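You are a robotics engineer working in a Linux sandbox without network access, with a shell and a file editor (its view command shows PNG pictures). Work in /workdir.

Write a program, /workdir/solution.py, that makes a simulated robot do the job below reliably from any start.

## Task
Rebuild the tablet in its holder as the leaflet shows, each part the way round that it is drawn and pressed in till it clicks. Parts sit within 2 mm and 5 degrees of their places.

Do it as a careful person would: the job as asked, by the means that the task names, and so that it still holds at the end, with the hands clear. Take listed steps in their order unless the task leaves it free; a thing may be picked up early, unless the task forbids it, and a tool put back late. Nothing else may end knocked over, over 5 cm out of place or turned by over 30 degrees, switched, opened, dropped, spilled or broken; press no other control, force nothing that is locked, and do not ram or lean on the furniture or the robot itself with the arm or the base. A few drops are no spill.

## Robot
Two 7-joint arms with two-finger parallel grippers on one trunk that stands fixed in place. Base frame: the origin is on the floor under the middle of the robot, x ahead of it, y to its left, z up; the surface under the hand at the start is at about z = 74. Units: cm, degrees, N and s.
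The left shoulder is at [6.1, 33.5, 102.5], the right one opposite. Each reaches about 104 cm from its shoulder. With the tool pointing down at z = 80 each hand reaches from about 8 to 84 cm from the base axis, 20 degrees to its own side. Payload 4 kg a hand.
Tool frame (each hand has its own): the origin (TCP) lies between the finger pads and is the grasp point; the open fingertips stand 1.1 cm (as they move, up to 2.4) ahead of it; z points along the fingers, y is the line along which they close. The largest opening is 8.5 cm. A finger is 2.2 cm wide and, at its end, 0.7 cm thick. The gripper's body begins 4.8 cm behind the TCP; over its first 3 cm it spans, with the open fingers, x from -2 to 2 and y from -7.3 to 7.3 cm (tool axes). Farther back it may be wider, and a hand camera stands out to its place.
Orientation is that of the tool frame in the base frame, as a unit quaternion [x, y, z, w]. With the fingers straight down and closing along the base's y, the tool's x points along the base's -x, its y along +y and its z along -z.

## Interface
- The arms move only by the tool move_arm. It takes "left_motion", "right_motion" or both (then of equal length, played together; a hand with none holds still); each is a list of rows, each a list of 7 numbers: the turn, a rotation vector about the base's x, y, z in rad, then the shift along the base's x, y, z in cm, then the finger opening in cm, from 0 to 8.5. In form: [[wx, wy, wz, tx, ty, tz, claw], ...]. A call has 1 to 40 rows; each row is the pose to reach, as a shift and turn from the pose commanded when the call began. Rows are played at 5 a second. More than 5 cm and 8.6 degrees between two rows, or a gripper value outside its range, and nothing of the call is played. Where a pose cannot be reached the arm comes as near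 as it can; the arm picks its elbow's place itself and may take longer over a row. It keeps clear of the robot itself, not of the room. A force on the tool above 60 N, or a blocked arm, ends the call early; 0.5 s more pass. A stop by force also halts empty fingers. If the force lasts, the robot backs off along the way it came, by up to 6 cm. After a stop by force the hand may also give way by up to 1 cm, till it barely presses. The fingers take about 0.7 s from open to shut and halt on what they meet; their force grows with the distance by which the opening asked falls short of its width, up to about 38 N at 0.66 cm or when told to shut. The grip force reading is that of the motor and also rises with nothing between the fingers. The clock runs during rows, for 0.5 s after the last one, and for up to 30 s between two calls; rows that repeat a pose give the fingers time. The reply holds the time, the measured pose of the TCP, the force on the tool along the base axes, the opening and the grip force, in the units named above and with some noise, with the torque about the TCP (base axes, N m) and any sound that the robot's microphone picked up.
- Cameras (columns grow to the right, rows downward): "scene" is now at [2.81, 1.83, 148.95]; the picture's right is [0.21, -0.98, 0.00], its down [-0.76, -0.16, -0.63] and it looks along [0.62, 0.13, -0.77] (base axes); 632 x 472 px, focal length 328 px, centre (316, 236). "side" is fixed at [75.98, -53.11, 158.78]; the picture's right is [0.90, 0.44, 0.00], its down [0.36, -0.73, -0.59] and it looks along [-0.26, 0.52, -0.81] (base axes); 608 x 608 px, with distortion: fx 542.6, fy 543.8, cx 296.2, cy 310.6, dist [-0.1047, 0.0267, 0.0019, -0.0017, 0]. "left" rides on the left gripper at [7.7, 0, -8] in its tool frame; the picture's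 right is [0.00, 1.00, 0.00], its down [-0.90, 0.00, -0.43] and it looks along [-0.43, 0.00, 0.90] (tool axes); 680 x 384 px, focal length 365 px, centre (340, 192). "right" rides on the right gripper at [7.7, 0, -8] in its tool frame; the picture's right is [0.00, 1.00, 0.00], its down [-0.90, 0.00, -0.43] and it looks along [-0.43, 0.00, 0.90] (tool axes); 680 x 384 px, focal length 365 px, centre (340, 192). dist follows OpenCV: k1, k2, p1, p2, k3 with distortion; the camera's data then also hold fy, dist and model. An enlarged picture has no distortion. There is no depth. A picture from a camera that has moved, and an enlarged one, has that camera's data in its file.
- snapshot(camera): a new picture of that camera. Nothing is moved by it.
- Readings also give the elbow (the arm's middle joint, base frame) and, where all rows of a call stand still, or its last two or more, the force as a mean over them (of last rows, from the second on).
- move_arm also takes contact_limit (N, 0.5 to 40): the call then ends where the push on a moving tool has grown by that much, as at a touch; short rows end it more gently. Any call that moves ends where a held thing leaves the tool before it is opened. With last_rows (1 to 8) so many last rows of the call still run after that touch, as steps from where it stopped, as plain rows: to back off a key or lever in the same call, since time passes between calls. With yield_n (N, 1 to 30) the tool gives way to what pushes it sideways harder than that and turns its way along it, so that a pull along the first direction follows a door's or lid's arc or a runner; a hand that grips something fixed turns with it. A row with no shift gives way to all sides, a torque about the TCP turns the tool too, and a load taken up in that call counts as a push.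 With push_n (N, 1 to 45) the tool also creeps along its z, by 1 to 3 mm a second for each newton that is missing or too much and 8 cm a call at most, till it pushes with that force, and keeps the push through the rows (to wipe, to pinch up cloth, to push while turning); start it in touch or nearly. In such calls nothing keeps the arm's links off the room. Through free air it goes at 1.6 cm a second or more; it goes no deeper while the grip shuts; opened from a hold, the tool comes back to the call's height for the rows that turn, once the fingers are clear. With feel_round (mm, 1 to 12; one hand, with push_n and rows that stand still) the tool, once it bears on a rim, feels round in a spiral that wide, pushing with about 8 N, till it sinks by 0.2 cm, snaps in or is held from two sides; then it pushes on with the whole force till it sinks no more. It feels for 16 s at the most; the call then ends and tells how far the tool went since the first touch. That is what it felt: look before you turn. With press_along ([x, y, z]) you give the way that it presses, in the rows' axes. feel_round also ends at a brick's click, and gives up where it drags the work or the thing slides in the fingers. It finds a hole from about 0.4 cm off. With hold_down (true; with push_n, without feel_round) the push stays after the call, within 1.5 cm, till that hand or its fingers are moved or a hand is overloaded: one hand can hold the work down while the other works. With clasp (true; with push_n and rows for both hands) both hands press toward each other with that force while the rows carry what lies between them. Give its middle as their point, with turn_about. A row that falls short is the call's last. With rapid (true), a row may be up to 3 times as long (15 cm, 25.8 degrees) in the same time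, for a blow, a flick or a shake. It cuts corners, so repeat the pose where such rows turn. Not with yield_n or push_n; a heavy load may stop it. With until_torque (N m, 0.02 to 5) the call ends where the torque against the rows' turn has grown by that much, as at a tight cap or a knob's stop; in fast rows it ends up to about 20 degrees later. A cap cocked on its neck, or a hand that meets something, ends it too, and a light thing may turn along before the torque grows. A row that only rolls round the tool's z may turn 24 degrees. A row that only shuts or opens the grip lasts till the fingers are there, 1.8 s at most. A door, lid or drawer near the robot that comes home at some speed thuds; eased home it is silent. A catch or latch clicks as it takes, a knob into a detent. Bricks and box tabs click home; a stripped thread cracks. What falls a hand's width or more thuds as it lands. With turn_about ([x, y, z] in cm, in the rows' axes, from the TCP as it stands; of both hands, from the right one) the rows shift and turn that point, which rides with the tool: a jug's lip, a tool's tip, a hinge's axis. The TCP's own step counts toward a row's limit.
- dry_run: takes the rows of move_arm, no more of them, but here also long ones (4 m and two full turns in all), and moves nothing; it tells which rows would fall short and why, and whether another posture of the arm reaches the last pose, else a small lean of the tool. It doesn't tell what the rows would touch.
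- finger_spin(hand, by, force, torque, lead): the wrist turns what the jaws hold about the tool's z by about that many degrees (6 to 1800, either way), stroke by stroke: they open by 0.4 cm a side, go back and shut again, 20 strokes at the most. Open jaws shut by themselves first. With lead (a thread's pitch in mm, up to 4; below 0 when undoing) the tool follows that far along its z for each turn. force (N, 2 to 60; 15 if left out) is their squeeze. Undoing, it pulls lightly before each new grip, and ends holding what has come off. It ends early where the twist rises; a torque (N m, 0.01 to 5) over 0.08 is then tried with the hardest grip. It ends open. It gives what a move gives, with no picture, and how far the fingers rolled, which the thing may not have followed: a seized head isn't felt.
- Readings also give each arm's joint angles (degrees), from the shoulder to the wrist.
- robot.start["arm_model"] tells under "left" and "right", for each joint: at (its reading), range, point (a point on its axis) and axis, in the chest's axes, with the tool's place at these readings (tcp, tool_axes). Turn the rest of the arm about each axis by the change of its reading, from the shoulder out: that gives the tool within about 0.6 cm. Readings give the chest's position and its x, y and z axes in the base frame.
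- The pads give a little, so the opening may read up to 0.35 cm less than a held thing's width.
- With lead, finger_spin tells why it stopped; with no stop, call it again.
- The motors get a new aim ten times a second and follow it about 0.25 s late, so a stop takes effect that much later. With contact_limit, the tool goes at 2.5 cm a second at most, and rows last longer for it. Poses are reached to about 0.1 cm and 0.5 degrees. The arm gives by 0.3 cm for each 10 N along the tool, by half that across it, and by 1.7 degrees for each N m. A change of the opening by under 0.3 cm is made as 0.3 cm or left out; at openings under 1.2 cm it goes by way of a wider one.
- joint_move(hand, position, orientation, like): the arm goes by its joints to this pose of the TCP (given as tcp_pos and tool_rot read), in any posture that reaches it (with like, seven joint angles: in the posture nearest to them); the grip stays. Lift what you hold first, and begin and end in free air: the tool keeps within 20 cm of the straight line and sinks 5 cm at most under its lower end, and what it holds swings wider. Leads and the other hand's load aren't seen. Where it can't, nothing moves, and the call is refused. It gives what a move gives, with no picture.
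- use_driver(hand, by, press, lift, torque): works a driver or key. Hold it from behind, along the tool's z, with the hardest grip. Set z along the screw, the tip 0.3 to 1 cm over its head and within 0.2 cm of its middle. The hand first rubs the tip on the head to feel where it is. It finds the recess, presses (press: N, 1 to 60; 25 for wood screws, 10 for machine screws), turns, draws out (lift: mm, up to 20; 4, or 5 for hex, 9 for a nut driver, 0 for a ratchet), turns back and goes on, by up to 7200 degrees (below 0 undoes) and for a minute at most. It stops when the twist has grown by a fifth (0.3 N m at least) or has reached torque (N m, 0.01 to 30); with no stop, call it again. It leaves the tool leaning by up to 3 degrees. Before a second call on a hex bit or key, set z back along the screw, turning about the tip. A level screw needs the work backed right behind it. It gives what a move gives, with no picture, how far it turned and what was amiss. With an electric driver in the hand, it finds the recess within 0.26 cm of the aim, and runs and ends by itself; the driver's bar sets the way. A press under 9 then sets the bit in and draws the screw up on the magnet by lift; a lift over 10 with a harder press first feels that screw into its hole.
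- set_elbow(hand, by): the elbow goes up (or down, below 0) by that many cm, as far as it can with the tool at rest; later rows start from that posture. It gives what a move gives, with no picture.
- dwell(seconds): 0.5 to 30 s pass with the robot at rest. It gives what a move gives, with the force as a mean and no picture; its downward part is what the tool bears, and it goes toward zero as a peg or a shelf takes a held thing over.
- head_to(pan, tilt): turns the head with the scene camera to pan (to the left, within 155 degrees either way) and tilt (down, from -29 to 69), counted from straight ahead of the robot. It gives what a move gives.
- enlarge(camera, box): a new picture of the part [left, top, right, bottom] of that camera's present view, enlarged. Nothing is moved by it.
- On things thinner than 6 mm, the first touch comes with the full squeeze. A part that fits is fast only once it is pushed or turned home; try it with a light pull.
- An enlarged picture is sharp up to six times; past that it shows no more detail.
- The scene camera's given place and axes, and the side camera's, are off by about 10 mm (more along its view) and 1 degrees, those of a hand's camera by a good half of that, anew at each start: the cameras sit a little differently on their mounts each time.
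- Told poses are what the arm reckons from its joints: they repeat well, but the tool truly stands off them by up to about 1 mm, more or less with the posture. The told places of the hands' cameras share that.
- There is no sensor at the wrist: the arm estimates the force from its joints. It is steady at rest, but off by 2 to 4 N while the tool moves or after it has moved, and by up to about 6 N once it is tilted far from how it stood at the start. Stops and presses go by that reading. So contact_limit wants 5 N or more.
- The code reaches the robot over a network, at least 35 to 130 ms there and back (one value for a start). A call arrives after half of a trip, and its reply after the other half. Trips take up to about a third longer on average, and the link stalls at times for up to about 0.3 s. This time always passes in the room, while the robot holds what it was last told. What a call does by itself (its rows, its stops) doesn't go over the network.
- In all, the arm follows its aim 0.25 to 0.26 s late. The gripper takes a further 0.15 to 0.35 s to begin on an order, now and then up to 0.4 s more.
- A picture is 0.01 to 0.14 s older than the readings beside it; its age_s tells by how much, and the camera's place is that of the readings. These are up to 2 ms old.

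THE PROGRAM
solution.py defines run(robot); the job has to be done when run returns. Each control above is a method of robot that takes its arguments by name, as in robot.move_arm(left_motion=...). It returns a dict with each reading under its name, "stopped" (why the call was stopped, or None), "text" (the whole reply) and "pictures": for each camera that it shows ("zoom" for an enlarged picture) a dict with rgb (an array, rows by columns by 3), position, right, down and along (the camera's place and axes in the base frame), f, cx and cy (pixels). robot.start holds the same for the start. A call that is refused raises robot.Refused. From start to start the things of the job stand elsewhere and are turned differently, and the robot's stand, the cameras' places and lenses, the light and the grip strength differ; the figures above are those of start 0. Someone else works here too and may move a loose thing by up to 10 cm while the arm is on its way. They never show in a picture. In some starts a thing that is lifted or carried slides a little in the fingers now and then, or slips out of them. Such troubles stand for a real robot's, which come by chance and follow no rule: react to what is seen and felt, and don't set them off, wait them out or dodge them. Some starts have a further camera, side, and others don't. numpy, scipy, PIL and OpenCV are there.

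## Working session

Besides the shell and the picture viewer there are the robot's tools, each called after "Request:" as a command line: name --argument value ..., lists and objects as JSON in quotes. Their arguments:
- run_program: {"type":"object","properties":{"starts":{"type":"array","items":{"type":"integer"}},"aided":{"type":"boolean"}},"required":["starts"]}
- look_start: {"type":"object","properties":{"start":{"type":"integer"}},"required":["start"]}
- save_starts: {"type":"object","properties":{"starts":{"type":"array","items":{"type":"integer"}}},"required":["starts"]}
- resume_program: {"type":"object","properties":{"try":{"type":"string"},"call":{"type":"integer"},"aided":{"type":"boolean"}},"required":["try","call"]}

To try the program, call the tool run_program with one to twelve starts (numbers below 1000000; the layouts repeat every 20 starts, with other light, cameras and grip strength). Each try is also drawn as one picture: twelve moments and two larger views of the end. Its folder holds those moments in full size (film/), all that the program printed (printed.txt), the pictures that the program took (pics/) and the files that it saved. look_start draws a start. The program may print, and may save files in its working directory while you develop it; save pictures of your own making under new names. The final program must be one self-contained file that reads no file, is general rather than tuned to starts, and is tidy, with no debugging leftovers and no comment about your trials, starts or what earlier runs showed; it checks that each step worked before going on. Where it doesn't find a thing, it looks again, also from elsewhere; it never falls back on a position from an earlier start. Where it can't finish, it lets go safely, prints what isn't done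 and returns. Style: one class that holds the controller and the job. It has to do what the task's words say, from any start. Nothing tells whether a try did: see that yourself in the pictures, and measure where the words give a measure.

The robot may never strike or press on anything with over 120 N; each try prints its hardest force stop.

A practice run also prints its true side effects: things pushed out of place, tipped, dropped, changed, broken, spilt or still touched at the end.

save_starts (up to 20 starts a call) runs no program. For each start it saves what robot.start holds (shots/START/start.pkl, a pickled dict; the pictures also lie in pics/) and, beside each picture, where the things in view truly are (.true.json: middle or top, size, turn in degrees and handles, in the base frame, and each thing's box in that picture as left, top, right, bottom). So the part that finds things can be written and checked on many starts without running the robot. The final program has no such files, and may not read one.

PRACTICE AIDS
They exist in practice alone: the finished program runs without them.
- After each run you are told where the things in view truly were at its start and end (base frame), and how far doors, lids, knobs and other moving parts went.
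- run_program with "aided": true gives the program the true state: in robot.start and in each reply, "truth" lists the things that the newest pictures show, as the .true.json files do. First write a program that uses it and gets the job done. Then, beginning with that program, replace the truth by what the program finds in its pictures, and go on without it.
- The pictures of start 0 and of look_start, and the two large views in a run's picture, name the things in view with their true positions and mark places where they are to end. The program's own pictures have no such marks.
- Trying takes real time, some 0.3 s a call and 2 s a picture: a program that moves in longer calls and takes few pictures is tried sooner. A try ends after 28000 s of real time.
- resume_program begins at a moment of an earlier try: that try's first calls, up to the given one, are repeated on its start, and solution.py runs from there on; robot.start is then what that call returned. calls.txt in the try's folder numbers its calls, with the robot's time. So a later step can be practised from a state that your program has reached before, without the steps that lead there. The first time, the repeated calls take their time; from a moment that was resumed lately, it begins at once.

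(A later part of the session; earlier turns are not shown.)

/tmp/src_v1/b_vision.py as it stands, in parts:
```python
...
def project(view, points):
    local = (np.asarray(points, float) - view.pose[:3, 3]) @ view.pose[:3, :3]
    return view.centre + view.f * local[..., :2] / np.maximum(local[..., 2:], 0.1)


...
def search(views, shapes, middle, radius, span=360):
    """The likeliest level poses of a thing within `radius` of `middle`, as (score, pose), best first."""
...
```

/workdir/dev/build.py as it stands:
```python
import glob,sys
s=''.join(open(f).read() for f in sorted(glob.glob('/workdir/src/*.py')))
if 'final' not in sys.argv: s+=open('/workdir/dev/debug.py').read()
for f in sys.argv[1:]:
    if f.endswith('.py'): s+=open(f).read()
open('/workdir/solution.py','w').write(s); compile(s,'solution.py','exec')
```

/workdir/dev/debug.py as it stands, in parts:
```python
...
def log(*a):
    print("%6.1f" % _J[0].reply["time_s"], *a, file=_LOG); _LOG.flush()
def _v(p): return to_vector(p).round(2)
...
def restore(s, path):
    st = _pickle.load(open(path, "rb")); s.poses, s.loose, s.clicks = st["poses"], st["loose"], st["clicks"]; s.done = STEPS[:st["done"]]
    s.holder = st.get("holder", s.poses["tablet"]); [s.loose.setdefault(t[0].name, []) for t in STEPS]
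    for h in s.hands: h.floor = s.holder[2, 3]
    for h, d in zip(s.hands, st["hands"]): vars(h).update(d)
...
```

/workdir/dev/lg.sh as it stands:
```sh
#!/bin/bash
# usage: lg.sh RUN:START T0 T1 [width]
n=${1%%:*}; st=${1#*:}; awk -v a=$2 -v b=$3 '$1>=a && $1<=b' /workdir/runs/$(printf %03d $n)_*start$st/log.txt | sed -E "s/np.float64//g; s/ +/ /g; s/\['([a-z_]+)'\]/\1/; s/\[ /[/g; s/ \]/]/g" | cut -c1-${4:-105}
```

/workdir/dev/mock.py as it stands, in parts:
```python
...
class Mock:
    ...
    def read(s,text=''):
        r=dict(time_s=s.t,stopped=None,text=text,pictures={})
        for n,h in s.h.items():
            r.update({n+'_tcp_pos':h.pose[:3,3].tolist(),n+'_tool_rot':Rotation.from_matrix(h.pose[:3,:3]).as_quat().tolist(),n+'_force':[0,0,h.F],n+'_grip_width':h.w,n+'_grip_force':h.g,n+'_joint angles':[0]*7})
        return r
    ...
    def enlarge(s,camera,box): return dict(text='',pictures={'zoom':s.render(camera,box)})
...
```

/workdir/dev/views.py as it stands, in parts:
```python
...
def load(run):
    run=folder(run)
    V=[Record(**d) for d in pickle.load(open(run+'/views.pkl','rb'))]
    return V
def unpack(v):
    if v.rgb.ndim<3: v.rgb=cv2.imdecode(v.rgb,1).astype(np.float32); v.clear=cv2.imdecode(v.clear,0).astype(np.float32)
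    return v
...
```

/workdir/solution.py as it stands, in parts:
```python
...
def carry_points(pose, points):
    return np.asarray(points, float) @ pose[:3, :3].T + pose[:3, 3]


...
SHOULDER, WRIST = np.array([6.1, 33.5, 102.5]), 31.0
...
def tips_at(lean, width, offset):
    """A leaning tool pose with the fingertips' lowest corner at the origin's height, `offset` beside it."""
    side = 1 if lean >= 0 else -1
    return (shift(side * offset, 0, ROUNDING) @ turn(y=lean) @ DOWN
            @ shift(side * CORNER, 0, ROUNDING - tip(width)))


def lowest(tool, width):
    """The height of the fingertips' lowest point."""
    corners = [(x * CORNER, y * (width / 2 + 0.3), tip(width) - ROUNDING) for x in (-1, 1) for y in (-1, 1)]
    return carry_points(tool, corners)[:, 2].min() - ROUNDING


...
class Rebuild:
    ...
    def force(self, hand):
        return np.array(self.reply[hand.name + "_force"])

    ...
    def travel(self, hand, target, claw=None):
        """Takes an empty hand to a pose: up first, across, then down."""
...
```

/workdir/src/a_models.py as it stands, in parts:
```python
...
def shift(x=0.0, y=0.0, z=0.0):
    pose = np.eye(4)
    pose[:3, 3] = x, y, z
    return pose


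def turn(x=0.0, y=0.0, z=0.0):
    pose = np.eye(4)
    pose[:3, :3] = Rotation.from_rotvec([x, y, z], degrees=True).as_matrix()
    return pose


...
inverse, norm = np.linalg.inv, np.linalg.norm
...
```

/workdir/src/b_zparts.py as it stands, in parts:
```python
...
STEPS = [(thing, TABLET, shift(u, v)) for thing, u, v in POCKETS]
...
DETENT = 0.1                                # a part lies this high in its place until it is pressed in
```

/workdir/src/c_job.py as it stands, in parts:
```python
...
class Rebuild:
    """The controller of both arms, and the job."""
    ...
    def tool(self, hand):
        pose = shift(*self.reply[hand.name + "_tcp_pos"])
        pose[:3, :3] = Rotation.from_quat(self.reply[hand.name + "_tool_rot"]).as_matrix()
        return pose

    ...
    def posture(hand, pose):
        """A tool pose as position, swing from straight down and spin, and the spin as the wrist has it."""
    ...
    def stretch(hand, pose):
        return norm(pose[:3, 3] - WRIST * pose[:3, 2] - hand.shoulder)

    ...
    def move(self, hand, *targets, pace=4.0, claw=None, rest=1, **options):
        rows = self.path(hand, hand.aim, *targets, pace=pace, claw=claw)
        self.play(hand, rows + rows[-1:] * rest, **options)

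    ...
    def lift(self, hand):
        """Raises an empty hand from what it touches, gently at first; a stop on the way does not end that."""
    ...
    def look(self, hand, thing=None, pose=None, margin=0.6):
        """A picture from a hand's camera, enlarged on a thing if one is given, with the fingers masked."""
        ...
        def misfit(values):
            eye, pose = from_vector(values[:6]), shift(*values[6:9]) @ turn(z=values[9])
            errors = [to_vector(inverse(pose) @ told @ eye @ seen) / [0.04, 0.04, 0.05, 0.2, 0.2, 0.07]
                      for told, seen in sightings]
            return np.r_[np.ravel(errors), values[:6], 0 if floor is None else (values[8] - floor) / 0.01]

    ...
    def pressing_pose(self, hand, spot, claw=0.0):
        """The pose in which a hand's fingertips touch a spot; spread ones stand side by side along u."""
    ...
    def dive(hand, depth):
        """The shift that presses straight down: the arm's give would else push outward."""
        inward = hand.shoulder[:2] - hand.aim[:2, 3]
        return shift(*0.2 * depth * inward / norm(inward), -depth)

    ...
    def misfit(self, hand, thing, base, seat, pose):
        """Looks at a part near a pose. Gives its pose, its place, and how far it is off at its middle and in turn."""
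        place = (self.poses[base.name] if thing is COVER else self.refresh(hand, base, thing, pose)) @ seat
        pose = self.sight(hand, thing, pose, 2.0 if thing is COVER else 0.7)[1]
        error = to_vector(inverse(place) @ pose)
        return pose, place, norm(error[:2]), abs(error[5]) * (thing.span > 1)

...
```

```bash
cd /workdir; cat > /tmp/p1.py <<'EOF'

def main(robot):
    j = Rebuild(robot); restore(j, "/workdir/runs/024_start9/state04.pkl")
    L, R = j.hands
    L.aim, L.claw, L.parked, R.aim, R.parked = j.tool(L), 0, False, j.tool(R), True
    thing, base, seat = STEPS[4]; resting = shift(z=DETENT) @ seat
    pose, place, off, turned = j.misfit(L, thing, base, resting, j.poses[base.name] @ resting)
    spot = place @ shift(z=thing.height)
    eye = shift(*spot[:3, 3]) @ shift(-2, -24, 12) @ turn(z=90) @ turn(y=80) @ turn(z=180)
    log("eye", _v(eye), j.posture(R, eye), j.stretch(R, eye))
    j.move(R, eye, claw=8.5)
    for du, dv in ((0, 0), (0, -0.35), (0, 0.35), (0.3, 0), (-0.3, 0)):
        touch = j.pressing_pose(L, spot @ shift(du, dv)); log("OFFSET", du, dv, j.posture(L, touch))
        j.move(L, shift(z=0.4) @ touch, pace=2, rest=2)
        for d in (0.4, 1.0, 1.5, 2.0):
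            j.move(L, j.dive(L, d) @ touch, pace=0.3, rest=0)
            log("  tip", (j.tool(L)[:3, 3] - touch[:3, 3]), _v(inverse(touch) @ j.tool(L))[3:])
            if d in (0.4, 2.0) and du == 0: j.look(R, thing, place, 1.0)
            if j.clicks > 4: break
        j.move(L, touch, pace=0.5, rest=0); j.lift(L)
        if j.clicks > 4: break
EOF
python3 dev/build.py /tmp/p1.py; python3 - <<'EOF'
exec(open('/workdir/dev/lib.py').read())
print(turn(z=90) @ turn(y=80) @ turn(z=180))
EOF
```

```text
[[-0.     1.     0.     0.   ]
 [-0.174 -0.     0.985  0.   ]
 [ 0.985  0.     0.174  0.   ]
 [ 0.     0.     0.     1.   ]]
```

```bash
cd /workdir; sed -i 's/turn(y=80)/turn(y=100)/' /tmp/p1.py; python3 dev/build.py /tmp/p1.py
```

```text
(no output)
```

Request:
resume_program --try "024_start9" --call 332 --aided true

```text
start 9: the program ran to its end; ended at 572 s after 33 calls; force stops 0; side effects: none; picture: runs/025_start9/film.png
truly, at the start (base frame, cm): main board middle [72.7, 40.2, 75.7], turned -94.0 degrees; large camera middle [76.3, -7.1, 75.8], turned -96.0 degrees; small camera middle [70.0, -18.0, 75.8], turned -96.0 degrees; card reader middle [75.3, -23.9, 75.7], turned 0.0 degrees; vibration motor middle [64.8, -12.1, 75.7], turned -92.0 degrees; headphone socket middle [70.7, -6.8, 75.8], turned -91.0 degrees; charging board middle [64.4, -17.7, 75.7], turned -92.0 degrees; antenna module middle [76.0, -12.7, 75.7], turned -4.0 degrees; loudspeaker middle [65.1, -6.5, 75.8], turned -92.0 degrees; loudspeaker middle [64.1, -23.2, 75.8], turned -90.0 degrees; tablet battery middle [64.5, 45.6, 75.7], turned -93.0 degrees; tablet battery middle [63.8, 36.0, 75.7], turned -93.0 degrees; wide shield middle [75.6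, -18.3, 75.7], turned -3.0 degrees; small shield middle [69.7, -23.6, 75.7], turned -96.0 degrees; back cover middle [95.9, -10.2, 77.0], turned -79.0 degrees; camera window middle [70.4, -12.4, 75.7], turned -96.0 degrees
truly, at the end (base frame, cm): main board middle [74.2, 12.8, 76.2], turned -90.0 degrees; large camera middle [74.4, 20.0, 76.3], turned -90.0 degrees; small camera middle [74.5, 6.0, 76.2], turned -90.0 degrees; card reader middle [75.3, -23.9, 75.7], turned 0.0 degrees; vibration motor middle [64.7, -12.1, 75.7], turned -92.0 degrees; headphone socket middle [70.6, -6.8, 75.8], turned -91.0 degrees; charging board middle [64.4, -17.7, 75.7], turned -92.0 degrees; antenna module middle [75.9, -12.7, 75.7], turned -4.0 degrees; loudspeaker middle [65.0, -6.5, 75.8], turned -92.0 degrees; loudspeaker middle [64.1, -23.3, 75.8], turned -90.0 degrees; tablet battery middle [64.5, 45.6, 75.7], turned -93.0 degrees; tablet battery middle [63.8, 36.0, 75.7], turned -93.0 degrees; wide shield middle [74.2, 15.4, 76.3], turned -90.0 degrees; small shield middle [61.0, -3.6, 74.2], turned -74.0 degrees; back cover middle [95.9, -10.2, 77.0], turned -79.0 degrees; camera window middle [70.3, -12.4, 75.7], turned -96.0 degrees
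```

```bash
cd /workdir; dev/lg.sh 25:9 0 2000 130 | grep -v "stops so"; python3 dev/views.py 25:9 2 1 2-7
```

```text
 536.7 refresh l tablet [-0.09 -0.04 0.02 -0.03] holder [-0.02 0.04 0.98] match 0.99
 536.7 CHECK [0.01 -0. -0.02 -0.21] match 0.88
 536.7 eye [72.57 -17.95 88.65 -76.58 -76.58 -64.26] (array([72.57, -17.95, 88.65, 80. , -0. , 0. , -90.]), (77.29846779954606)) 6
 540.4 main r err [0.05 0.01 -0.04] F [-5.5 -0.4 0.5] w 8.52 0.0 q [-27 89 -57 40 -20 79 108]
 540.4 OFFSET 0 0 (array([75.11, 6.05, 79.11, 0.07, -8. , 0. , 180.47]), (203.48682216927747))
 542.5 main l err [0. 0.02 0.09] F [0.1 0. -2.8] w 0.0 35.9 q [23 70 2 33 2 70 -23]
 543.7 main l err [0.05 -0.01 0.44] F [-1.1 0.3 3.8] w 0.0 35.4 q [23 70 2 33 2 69 -23]
 543.7 tip [-0.03 0.02 0.04] [-0.15 0.15 -0.]
 544.9 main l err [0.13 -0.06 0.97] F [-1.8 0.1 8.2] w 0.0 35.6 q [23 70 2 34 2 68 -23]
 544.9 tip [-0.06 0.02 -0.03] [-0.14 0.37 -0.11]
 545.9 main l err [0.22 -0.1 1.45] F [-3.1 0.4 13.5] w 0.0 36.2 q [23 69 2 35 2 68 -24]
 545.9 tip [-0.06 0.01 -0.05] [-0.26 0.6 -0.12]
 546.9 main l err [0.32 -0.13 1.95] F [-2.2 0.5 18.3] w 0.0 35.8 q [23 69 2 35 2 67 -24]
 546.9 tip [-0.06 0.02 -0.05] [-0.37 0.72 -0.13]
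 548.5 main l err [-0.07 0.02 -0.01] F [-0.7 0.4 -1.3] w 0.0 35.9 q [23 70 2 33 2 70 -23]
 550.7 lift l err [-0.05 0.05 0.01] F [-0.5 -0.2 -1.4] w 0.0 35.9 q [23 68 2 30 1 75 -23]
 550.7 OFFSET 0 -0.35 (array([74.76, 6.05, 79.11, 0.07, -8. , 0. , 180.47]), (203.60104869908312))
 553.0 main l err [0.04 0.03 0.1] F [0.3 -0.9 -1.4] w 0.0 35.9 q [23 69 2 34 2 69 -24]
 554.2 main l err [0.11 -0.02 0.42] F [-0.7 -0.2 2.5] w 0.0 35.2 q [23 69 2 35 2 68 -24]
 554.2 tip [0.03 0.01 0.02] [-0.15 0.26 -0.]
 555.4 main l err [0.19 -0.08 0.91] F [-0.8 -0.5 7.7] w 0.0 35.9 q [23 69 2 36 2 68 -24]
 555.4 tip [0. -0.01 -0.09] [-0.14 0.37 -0.11]
 556.4 main l err [0.28 -0.12 1.4] F [-2.5 0.3 12.6] w 0.0 35.9 q [23 69 2 36 2 67 -24]
 556.4 tip [0. -0.01 -0.1] [-0.26 0.6 -0.12]
 557.4 main l err [0.37 -0.16 1.89] F [-3.9 1.1 18.4] w 0.0 35.8 q [23 68 2 37 2 66 -24]
 557.4 tip [0. -0.01 -0.11] [-0.26 0.83 -0.12]
 559.0 main l err [-0.01 0. 0.08] F [0.9 0.4 -2.9] w 0.0 36.0 q [23 69 2 34 1 69 -24]
 561.3 lift l err [0.01 0.01 0.02] F [-0.6 -0.8 -1.1] w 0.0 36.3 q [23 67 2 31 1 74 -23]
 561.3 OFFSET 0 0.35 (array([75.46, 6.06, 79.11, 0.07, -8. , 0. , 180.47]), (203.37363423210667))
 563.7 main l err [0.01 0.03 0.08] F [0.7 -0.7 -2.4] w 0.0 35.6 q [23 71 2 31 1 71 -23]
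 564.8 main l err [0.12 -0.01 0.46] F [-1.3 0.9 3.4] w 0.0 35.9 q [23 71 2 31 1 71 -23]
 564.8 tip [0.04 0.02 0.06] [-0.15 0.15 -0.]
 566.1 main l err [0.21 -0.06 0.97] F [-0.7 0.9 7.2] w 0.0 36.0 q [23 70 2 32 1 70 -23]
 566.1 tip [0.02 0.01 -0.03] [-0.14 0.37 -0.11]
 567.1 main l err [0.28 -0.11 1.45] F [-2.3 1.2 12.7] w 0.0 35.9 q [23 70 2 33 1 69 -23]
 567.1 tip [0. 0. -0.05] [-0.26 0.49 -0.12]
 568.0 main l err [0.37 -0.14 1.94] F [-3.1 1.3 18.3] w 0.0 35.8 q [23 70 2 33 1 68 -23]
 568.0 tip [-0.01 0. -0.06] [-0.37 0.72 -0.13]
 569.7 text: ['heard: snap']
 569.7 main l err [-0.03 0.03 -0.02] F [1.2 -2. -1.3] w 0.0 36.3 q [23 71 2 31 1 71 -23]
 571.8 lift l err [-0.03 0.06 0.01] F [0.1 0.5 -0.9] w 0.0 35.9 q [23 69 2 27 1 76 -23]
 571.8 real 37.433924198150635 cpu 1.32213867 views 8
```

View /workdir/dev/a.png

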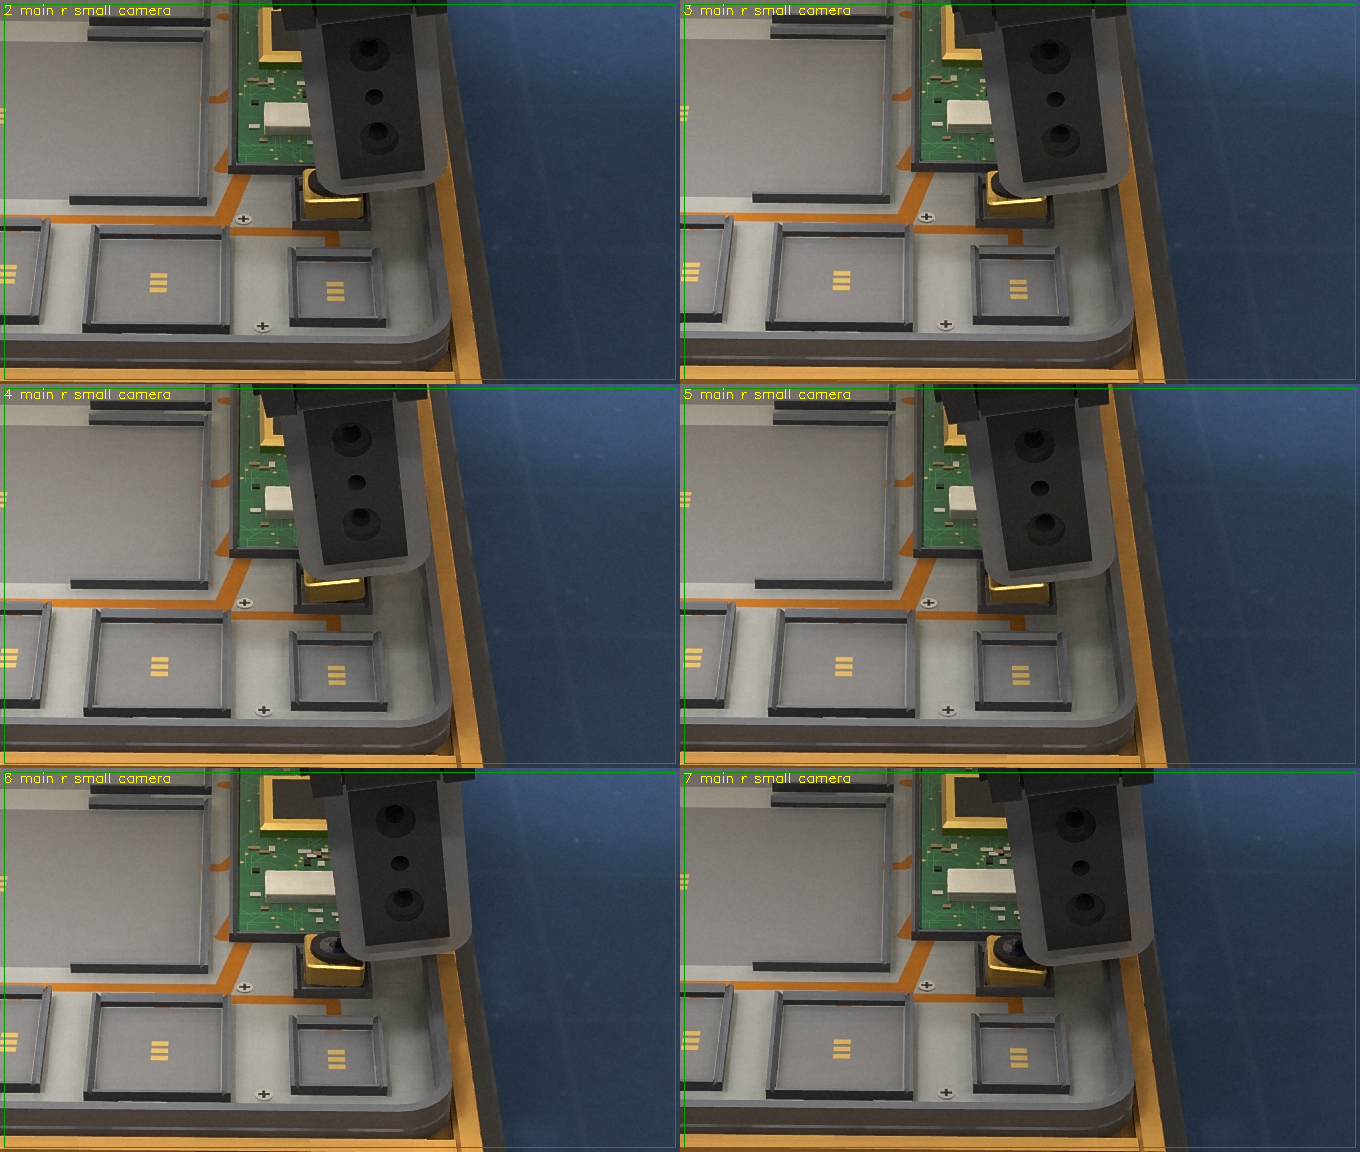

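```bash
cd /workdir; sed -i 's/for du, dv in .*/for du, dv in ((0, 0.18), (0, 0.1), (0, 0.26)):/; s/for d in (0.4, 1.0, 1.5, 2.0)/for d in (0.4, 0.8, 1.2, 1.6, 2.0, 2.4)/' /tmp/p1.py; python3 dev/build.py /tmp/p1.py
```

```text
(no output)
```

Request:
resume_program --try "024_start9" --call 332

```text
start 9: the program ran to its end; ended at 549 s after 13 calls; force stops 0; side effects: none; picture: runs/026_start9/film.png
truly, at the start (base frame, cm): main board middle [72.7, 40.2, 75.7], turned -94.0 degrees; large camera middle [76.3, -7.1, 75.8], turned -96.0 degrees; small camera middle [70.0, -18.0, 75.8], turned -96.0 degrees; card reader middle [75.3, -23.9, 75.7], turned 0.0 degrees; vibration motor middle [64.8, -12.1, 75.7], turned -92.0 degrees; headphone socket middle [70.7, -6.8, 75.8], turned -91.0 degrees; charging board middle [64.4, -17.7, 75.7], turned -92.0 degrees; antenna module middle [76.0, -12.7, 75.7], turned -4.0 degrees; loudspeaker middle [65.1, -6.5, 75.8], turned -92.0 degrees; loudspeaker middle [64.1, -23.2, 75.8], turned -90.0 degrees; tablet battery middle [64.5, 45.6, 75.7], turned -93.0 degrees; tablet battery middle [63.8, 36.0, 75.7], turned -93.0 degrees; wide shield middle [75.6, -18.3, 75.7], turned -3.0 degrees; small shield middle [69.7, -23.6, 75.7], turned -96.0 degrees; back cover middle [95.9, -10.2, 77.0], turned -79.0 degrees; camera window middle [70.4, -12.4, 75.7], turned -96.0 degrees
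truly, at the end (base frame, cm): main board middle [74.2, 12.8, 76.2], turned -90.0 degrees; large camera middle [74.4, 20.0, 76.3], turned -90.0 degrees; small camera middle [74.5, 6.0, 76.2], turned -90.0 degrees; card reader middle [75.3, -23.9, 75.7], turned 0.0 degrees; vibration motor middle [64.7, -12.1, 75.7], turned -92.0 degrees; headphone socket middle [70.6, -6.8, 75.8], turned -91.0 degrees; charging board middle [64.4, -17.7, 75.7], turned -92.0 degrees; antenna module middle [75.9, -12.7, 75.7], turned -4.0 degrees; loudspeaker middle [65.0, -6.5, 75.8], turned -92.0 degrees; loudspeaker middle [64.1, -23.3, 75.8], turned -90.0 degrees; tablet battery middle [64.5, 45.6, 75.7], turned -93.0 degrees; tablet battery middle [63.8, 36.0, 75.7], turned -93.0 degrees; wide shield middle [74.2, 15.4, 76.3], turned -90.0 degrees; small shield middle [61.0, -3.6, 74.2], turned -74.0 degrees; back cover middle [95.9, -10.2, 77.0], turned -79.0 degrees; camera window middle [70.3, -12.4, 75.7], turned -96.0 degrees
```

```bash
cd /workdir; dev/lg.sh 26:9 0 2000 70 | grep -v "stops so"; python3 dev/views.py 26:9 2 1 main
```

```text
 536.7 refresh l tablet [-0.09 -0.05 0.02 -0.02] holder [-0.02 0.04 0.
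 536.7 CHECK [0.01 -0. -0.02 -0.03] match 0.88
 536.7 eye [72.57 -17.95 88.65 -76.58 -76.58 -64.26] (array([72.57, -1
 540.4 main r err [0.03 -0.02 0.03] F [-5.4 -0.5 0.8] w 8.52 0.0 q [-2
 540.4 OFFSET 0 0.18 (array([75.29, 6.06, 79.11, 0.07, -8. , 0. , 180.
 542.7 main l err [0. -0.05 0.07] F [-0.3 0.3 -3.4] w 0.0 35.8 q [23 7
 543.9 main l err [0.06 -0.05 0.44] F [-2.6 0.8 3.4] w 0.0 36.0 q [23 
 543.9 tip [-0.02 -0.03 0.04] [-0.04 0.15 0.02]
 544.9 main l err [0.12 -0.08 0.82] F [-2.8 0.9 6.8] w 0.0 35.3 q [23 
 544.9 tip [-0.03 -0.03 0.02] [-0.04 0.15 0.02]
 545.9 text: ['heard: snap']
 545.9 main l err [0.12 -0.07 1.13] F [-0.6 0.9 10.9] w 0.0 36.2 q [23
 545.9 tip [-0.11 0.01 -0.07] [-0.14 0.37 -0.11]
 547.0 main l err [-0.06 0. -0.01] F [0.4 -0.2 -2.3] w 0.0 36.0 q [23 
 549.1 lift l err [-0.03 0. 0.05] F [0.4 0. -1.6] w 0.0 35.4 q [23 68 
 549.1 real 12.288098573684692 cpu 0.76352714 views 3
```

```bash
cd /workdir; grep -E "STEP [01] " runs/024_start0/log.txt; cat > /tmp/p2.py <<'EOF'

def main(robot):
    j = Rebuild(robot); restore(j, "/workdir/runs/024_start0/state00.pkl")
    L, R = j.hands
    spot = shift(45, 8, 74.0)
    for lean, claw in [(0, 1.4), (6, 1.4), (15, 1.4), (30, 1.4), (45, 1.4), (55, 1.4), (62, 1.4), (70, 1.4), (-15, 1.4), (-30, 1.4), (-40, 1.4), (-46, 1.4), (-54, 1.4)]:
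        base = spot @ turn(z=25 + 180 * (lean >= 0))
        touch = base @ tips_at(lean, claw, 0)
        log("LEAN", lean, j.posture(R, touch), j.stretch(R, touch), "camera z", carry_points(touch, (7.7, 0, -8)))
        j.travel(R, shift(z=8) @ touch, claw=claw)
        try: j.move(R, shift(z=-0.8) @ touch, pace=0.2, contact_limit=5)
        except Setback: pass
        t = j.tool(R); corner = carry_points(t, [(x, 0, 2.4) for x in (-1.1, 1.1)])[:, 2].min()
        log("  TOUCH rounded %.2f sharp %.2f" % (lowest(t, claw), corner), j.force(R), j.reply["right_torque"], _v(inverse(touch) @ t))
        if lean in (62, -46): robot.enlarge(camera="side", box=[150, 200, 400, 450])
        j.move(R, shift(z=8) @ touch)
EOF
python3 dev/build.py /tmp/p2.py; python3 - <<'EOF'
exec(open('/workdir/solution.py').read().split('# ======== dev')[0])
R=Record(shoulder=SHOULDER*[1,-1,1],side=-1)
for lean in (0,30,55,70,-15,-46):
    t=shift(45,8,74)@turn(z=25+180*(lean>=0))@tips_at(lean,1.4,0); print(lean,t[:3,2].round(2),carry_points(t,(7.7,0,-8)).round(1),Rebuild.posture(R,t)[1].round(),Rebuild.stretch(R,t).round())
EOF
```

```text
 108.5 STEP 0 main board call 56
 153.8 STEP 1 wide shield call 88
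0 [-0. -0. -1.] [52.7 11.6 84.4] 202.0 58.0
30 [ 0.45  0.21 -0.87] [47.1  9.  87.3] 210.0 43.0
55 [ 0.74  0.35 -0.57] [41.9  6.6 87.1] 219.0 35.0
70 [ 0.85  0.4  -0.34] [39.   5.2 85.8] 224.0 34.0
-15 [ 0.23  0.11 -0.97] [36.6  4.1 82.3] 25.0 50.0
-46 [ 0.65  0.3  -0.69] [34.1  2.9 76.4] 36.0 37.0
```

Request:
resume_program --try "024_start0" --call 56

```text
start 0: the program ran to its end; ended at 296 s after 56 calls; force stops 0; side effects: none; picture: runs/027_start0/film.png
truly, at the start (base frame, cm): main board middle [59.0, 38.5, 75.7], turned -80.0 degrees; large camera middle [65.0, -5.4, 75.8], turned -91.0 degrees; small camera middle [59.6, -16.7, 75.8], turned -92.0 degrees; card reader middle [65.4, -22.2, 75.7], turned 5.0 degrees; vibration motor middle [53.9, -11.3, 75.7], turned -87.0 degrees; headphone socket middle [59.4, -5.5, 75.8], turned -86.0 degrees; charging board middle [54.0, -16.9, 75.7], turned -87.0 degrees; antenna module middle [65.1, -11.0, 75.7], turned 1.0 degrees; loudspeaker middle [53.8, -5.7, 75.8], turned -88.0 degrees; loudspeaker middle [54.2, -22.5, 75.8], turned -85.0 degrees; tablet battery middle [49.7, 41.8, 75.7], turned -79.0 degrees; tablet battery middle [51.3, 32.3, 75.7], turned -79.0 degrees; wide shield middle [65.2, -16.6, 75.7], turned 2.0 degrees; small shield middle [59.8, -22.3, 75.7], turned -92.0 degrees; back cover middle [82.5, -14.1, 77.0], turned -96.0 degrees; camera window middle [59.5, -11.1, 75.7], turned -91.0 degrees
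truly, at the end (base frame, cm): main board middle [59.0, 38.5, 75.7], turned -80.0 degrees; large camera middle [65.0, -5.4, 75.8], turned -91.0 degrees; small camera middle [59.6, -16.7, 75.8], turned -92.0 degrees; card reader middle [65.4, -22.2, 75.7], turned 5.0 degrees; vibration motor middle [53.9, -11.3, 75.7], turned -87.0 degrees; headphone socket middle [59.4, -5.5, 75.8], turned -86.0 degrees; charging board middle [54.0, -16.9, 75.7], turned -87.0 degrees; antenna module middle [65.1, -11.0, 75.7], turned 1.0 degrees; loudspeaker middle [53.8, -5.7, 75.8], turned -88.0 degrees; loudspeaker middle [54.2, -22.5, 75.8], turned -85.0 degrees; tablet battery middle [49.7, 41.8, 75.7], turned -79.0 degrees; tablet battery middle [51.3, 32.3, 75.7], turned -79.0 degrees; wide shield middle [65.2, -16.6, 75.7], turned 2.0 degrees; small shield middle [59.8, -22.3, 75.7], turned -92.0 degrees; back cover middle [82.5, -14.1, 77.0], turned -96.0 degrees; camera window middle [59.5, -11.1, 75.7], turned -91.0 degrees
```

```bash
cd /workdir; dev/lg.sh 27:0 0 2000 150 | grep -E "LEAN|TOUCH|CRASH|!!" | sed -E 's/\(array.*\]\), \(([0-9]+)[.0-9]*\)\) ([0-9]+)[.0-9]*/\1 \2/; s/!! play the right arm stopped://' | cut -c1-120; ls runs/027_start0/pics | tail
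```

```text
 117.6 LEAN 0 201 57 camera z [52.74 11.61 84.4]
 137.3  stopped in row 3 (right hand): the force on the tool changed by as much as was asked; the commanded pose now lie
 137.3 TOUCH rounded 73.96 sharp 73.97 [1.3 -2.2 1.3] [0.07, 0.23, -0.08] [0.05 0.01 0.03 -0.25 0.06 0.04]
 138.9 LEAN 6 202 54 camera z [51.74 11.14 85.24]
 150.0  stopped in row 3 (right hand): the force on the tool changed by as much as was asked; the commanded pose now lie
 150.0 TOUCH rounded 73.97 sharp 73.95 [0.7 -0.7 1.3] [-0.02, -0.03, -0.06] [-0.09 0. 0.02 0.26 -0.3 0.03]
 151.4 LEAN 15 205 49 camera z [50.1 10.38 86.26]
 162.7  stopped in row 3 (right hand): the force on the tool changed by as much as was asked; the commanded pose now lie
 162.7 TOUCH rounded 74.01 sharp 73.96 [0.3 -0.2 1.3] [-0.19, 0.07, 0.17] [0.01 0.02 -0.01 0.04 0.19 0.07]
 163.9 LEAN 30 209 42 camera z [47.11 8.98 87.31]
 175.2  stopped in row 3 (right hand): the force on the tool changed by as much as was asked; the commanded pose now lie
 175.2 TOUCH rounded 74.03 sharp 73.94 [1.8 -0.5 2.2] [-0.24, 0.49, 0.14] [-0.03 -0.01 -0.06 -0.28 0.2 -0.07]
 176.5 LEAN 45 215 36 camera z [43.97 7.52 87.47]
 186.9  stopped in row 40 (right hand): the force on the tool changed by as much as was asked; the commanded pose now li
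 186.9 TOUCH rounded 74.04 sharp 73.94 [0.7 -0.2 3.1] [-0.19, 0.36, 0.12] [0.08 -0.05 0. 0.34 -0.38 0.04]
 188.1 LEAN 55 219 34 camera z [41.91 6.56 87.07]
 200.1  stopped in row 3 (right hand): the force on the tool changed by as much as was asked; the commanded pose now lie
 200.1 TOUCH rounded 74.03 sharp 73.93 [2. -0.3 2.9] [-0.17, 0.32, 0.24] [0.02 0.04 -0.02 0.09 0.15 -0.23]
 201.4 LEAN 62 221 34 camera z [40.52 5.91 86.56]
 212.9  stopped in row 3 (right hand): the force on the tool changed by as much as was asked; the commanded pose now lie
 212.9 TOUCH rounded 74.02 sharp 73.93 [1.2 -0.9 2.9] [-0.38, 0.26, 0.51] [0.04 0.03 0.03 -0.3 -0.1 0.44]
 214.2 LEAN 70 223 34 camera z [39.01 5.21 85.75]
 224.2  stopped in row 40 (right hand): the force on the tool changed by as much as was asked; the commanded pose now li
 224.2 TOUCH rounded 74.32 sharp 74.25 [0.4 0.4 3.6] [-0.22, 0.64, 0.26] [0.3 -0.07 -0.1 -0.01 0.09 -0.26]
 225.5 LEAN -15 25 49 camera z [36.62 4.09 82.28]
 241.5  stopped in row 3 (right hand): the force on the tool changed by as much as was asked; the commanded pose now lie
 241.5 TOUCH rounded 74.00 sharp 73.95 [-1.3 0.8 0.6] [-0.41, -0.16, -0.05] [0.03 0.03 -0.01 0.1 0.19 -0.06]
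 242.7 LEAN -30 29 42 camera z [35.02 3.35 79.61]
 254.1  stopped in row 3 (right hand): the force on the tool changed by as much as was asked; the commanded pose now lie
 254.1 TOUCH rounded 74.01 sharp 73.92 [0.6 -0.5 1.3] [0.01, 0.12, 0.17] [-0. 0.01 -0.02 0.14 -0.12 -0.03]
 255.5 LEAN -40 33 38 camera z [34.33 3.02 77.62]
 267.4  stopped in row 3 (right hand): the force on the tool changed by as much as was asked; the commanded pose now lie
 267.4 TOUCH rounded 74.02 sharp 73.92 [-0.4 -1. 2.3] [-0.21, 0.17, 0.33] [-0.03 -0.02 -0.01 -0.07 -0.16 0.06]
 268.6 LEAN -46 35 36 camera z [34.07 2.9 76.37]
 281.1  stopped in row 3 (right hand): the force on the tool changed by as much as was asked; the commanded pose now lie
 281.1 TOUCH rounded 74.02 sharp 73.92 [1. -2. 3.4] [-0.1, 0.28, 0.44] [0.01 -0.03 -0.05 -0.02 0.33 -0.05]
 282.4 LEAN -54 38 34 camera z [33.91 2.83 74.67]
 294.5  stopped in row 3 (right hand): the force on the tool changed by as much as was asked; the commanded pose now lie
 294.5 TOUCH rounded 74.00 sharp 73.90 [0.9 0.6 3.3] [-0.43, 0.34, 0.33] [-0.02 0.03 0.02 -0.09 0.01 0.03]
073_zoom.json
073_zoom.png
076_left.json
076_left.png
077_right.json
077_right.png
113_zoom.json
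113_zoom.png
137_zoom.json
137_zoom.png
```

```bash
cd /workdir
cat > /tmp/s1.py <<'EOF'
exec(open('/workdir/dev/views.py').read().split("if __name__")[0])
K={s[0].name:s[0] for s in STEPS}; N={'antenna':'antenna module','battery':'tablet battery'}
import collections
R=collections.defaultdict(list)
for run in ('24:0','24:9','24:13','24:15'):
    for v in load(run):
        w=v.tag.split(' ',3)
        if w[1] not in('sight','survey') or not hasattr(v,'best') or v.best[2]<0.5: continue
        th=K[w[3]]; unpack(v); p=v.best[1]
        t=[t for t in v.truth if t['name']==N.get(th.name,th.name)]
        if not t: continue
        c=project(v,[q['centre'] for q in t]); me=project(v,carry_points(p,(0,0,th.height/2)))
        d=min(norm(c-me,axis=1))/v.f*norm(p[:3,3]-v.pose[:3,3])
        s=search([v],th.shapes,p[:3,3],0.3,th.span)[0][0]
        R[th.name].append((d<0.3,round(v.best[2],2),round(s,2)))
        v.rgb=v.clear=None
for k,r in R.items():
    g=np.array([x[1:] for x in r if x[0]]); print(k,len(g),'match',np.sort(g[:,0])[:4],'score',np.sort(g[:,1])[:4],np.median(g[:,1]),'\n    FALSE',sorted([(float(a),float(b)) for o,a,b in r if not o])[-7:])
EOF
time python3 /tmp/s1.py
```

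```text
Traceback (most recent call last):
  File "/tmp/s1.py", line 14, in <module>
    s=search([v],th.shapes,p[:3,3],0.3,th.span)[0][0]
      ~~~~~~^^^^^^^^^^^^^^^^^^^^^^^^^^^^^^^^^^^
  File "src", line 283, in search
  File "src", line 269, in match
cv2.error: OpenCV(4.12.0) /io/opencv/modules/imgproc/src/templmatch.cpp:1179: error: (-215:Assertion failed) _img.size().height <= _templ.size().height && _img.size().width <= _templ.size().width in function 'matchTemplate'


real	0m1.330s
user	0m1.319s
sys	0m0.116s
```

```bash
cd /workdir; sed -i 's/p\[:3,3\],0.3,th.span/p[:3,3],0.7,th.span/' /tmp/s1.py; time python3 /tmp/s1.py
```

```text
wide shield 25 match [0.6  0.86 0.87 0.87] score [0.51 0.51 0.54 0.63] 0.81 
    FALSE []
small shield 35 match [0.74 0.85 0.89 0.91] score [0.49 0.51 0.58 0.6 ] 0.82 
    FALSE []
large camera 24 match [0.74 0.78 0.85 0.85] score [0.4  0.43 0.68 0.68] 0.76 
    FALSE []
small camera 33 match [0.65 0.77 0.85 0.85] score [0.06 0.06 0.06 0.07] 0.65 
    FALSE [(0.67, 0.07), (0.67, 0.65), (0.73, 0.05), (0.74, 0.04), (0.75, 0.04), (0.75, 0.06), (0.76, 0.04)]
vibration motor 20 match [0.95 0.96 0.96 0.97] score [0.76 0.79 0.8  0.8 ] 0.82 
    FALSE []
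card reader 34 match [0.5  0.51 0.51 0.51] score [0.6  0.61 0.61 0.61] 0.775 
    FALSE [(0.75, 0.3), (0.75, 0.3), (0.75, 0.4), (0.76, 0.39), (0.76, 0.4), (0.76, 0.4), (0.77, 0.42)]
antenna 23 match [0.68 0.71 0.72 0.85] score [0.57 0.6  0.68 0.73] 0.78 
    FALSE []
charging board 25 match [0.76 0.81 0.83 0.83] score [0.3  0.31 0.32 0.32] 0.54 
    FALSE []
headphone socket 28 match [0.8  0.81 0.87 0.94] score [0.1  0.12 0.12 0.12] 0.66 
    FALSE []
loudspeaker 41 match [0.79 0.8  0.87 0.9 ] score [0.52 0.52 0.69 0.69] 0.79 
    FALSE [(0.79, 0.41), (0.8, 0.41), (0.81, 0.38), (0.81, 0.4), (0.81, 0.41), (0.84, 0.41)]
camera window 21 match [0.71 0.84 0.84 0.88] score [0.45 0.47 0.48 0.59] 0.74 
    FALSE []
main board 20 match [0.94 0.94 0.95 0.96] score [0.4  0.41 0.42 0.44] 0.525 
    FALSE []
battery 53 match [0.75 0.75 0.78 0.79] score [0.33 0.34 0.34 0.34] 0.45 
    FALSE []
back cover 24 match [0.86 0.88 0.97 0.98] score [0.31 0.34 0.38 0.38] 0.51 
    FALSE []
real	0m54.279s
user	0m53.841s
sys	0m0.491s
```

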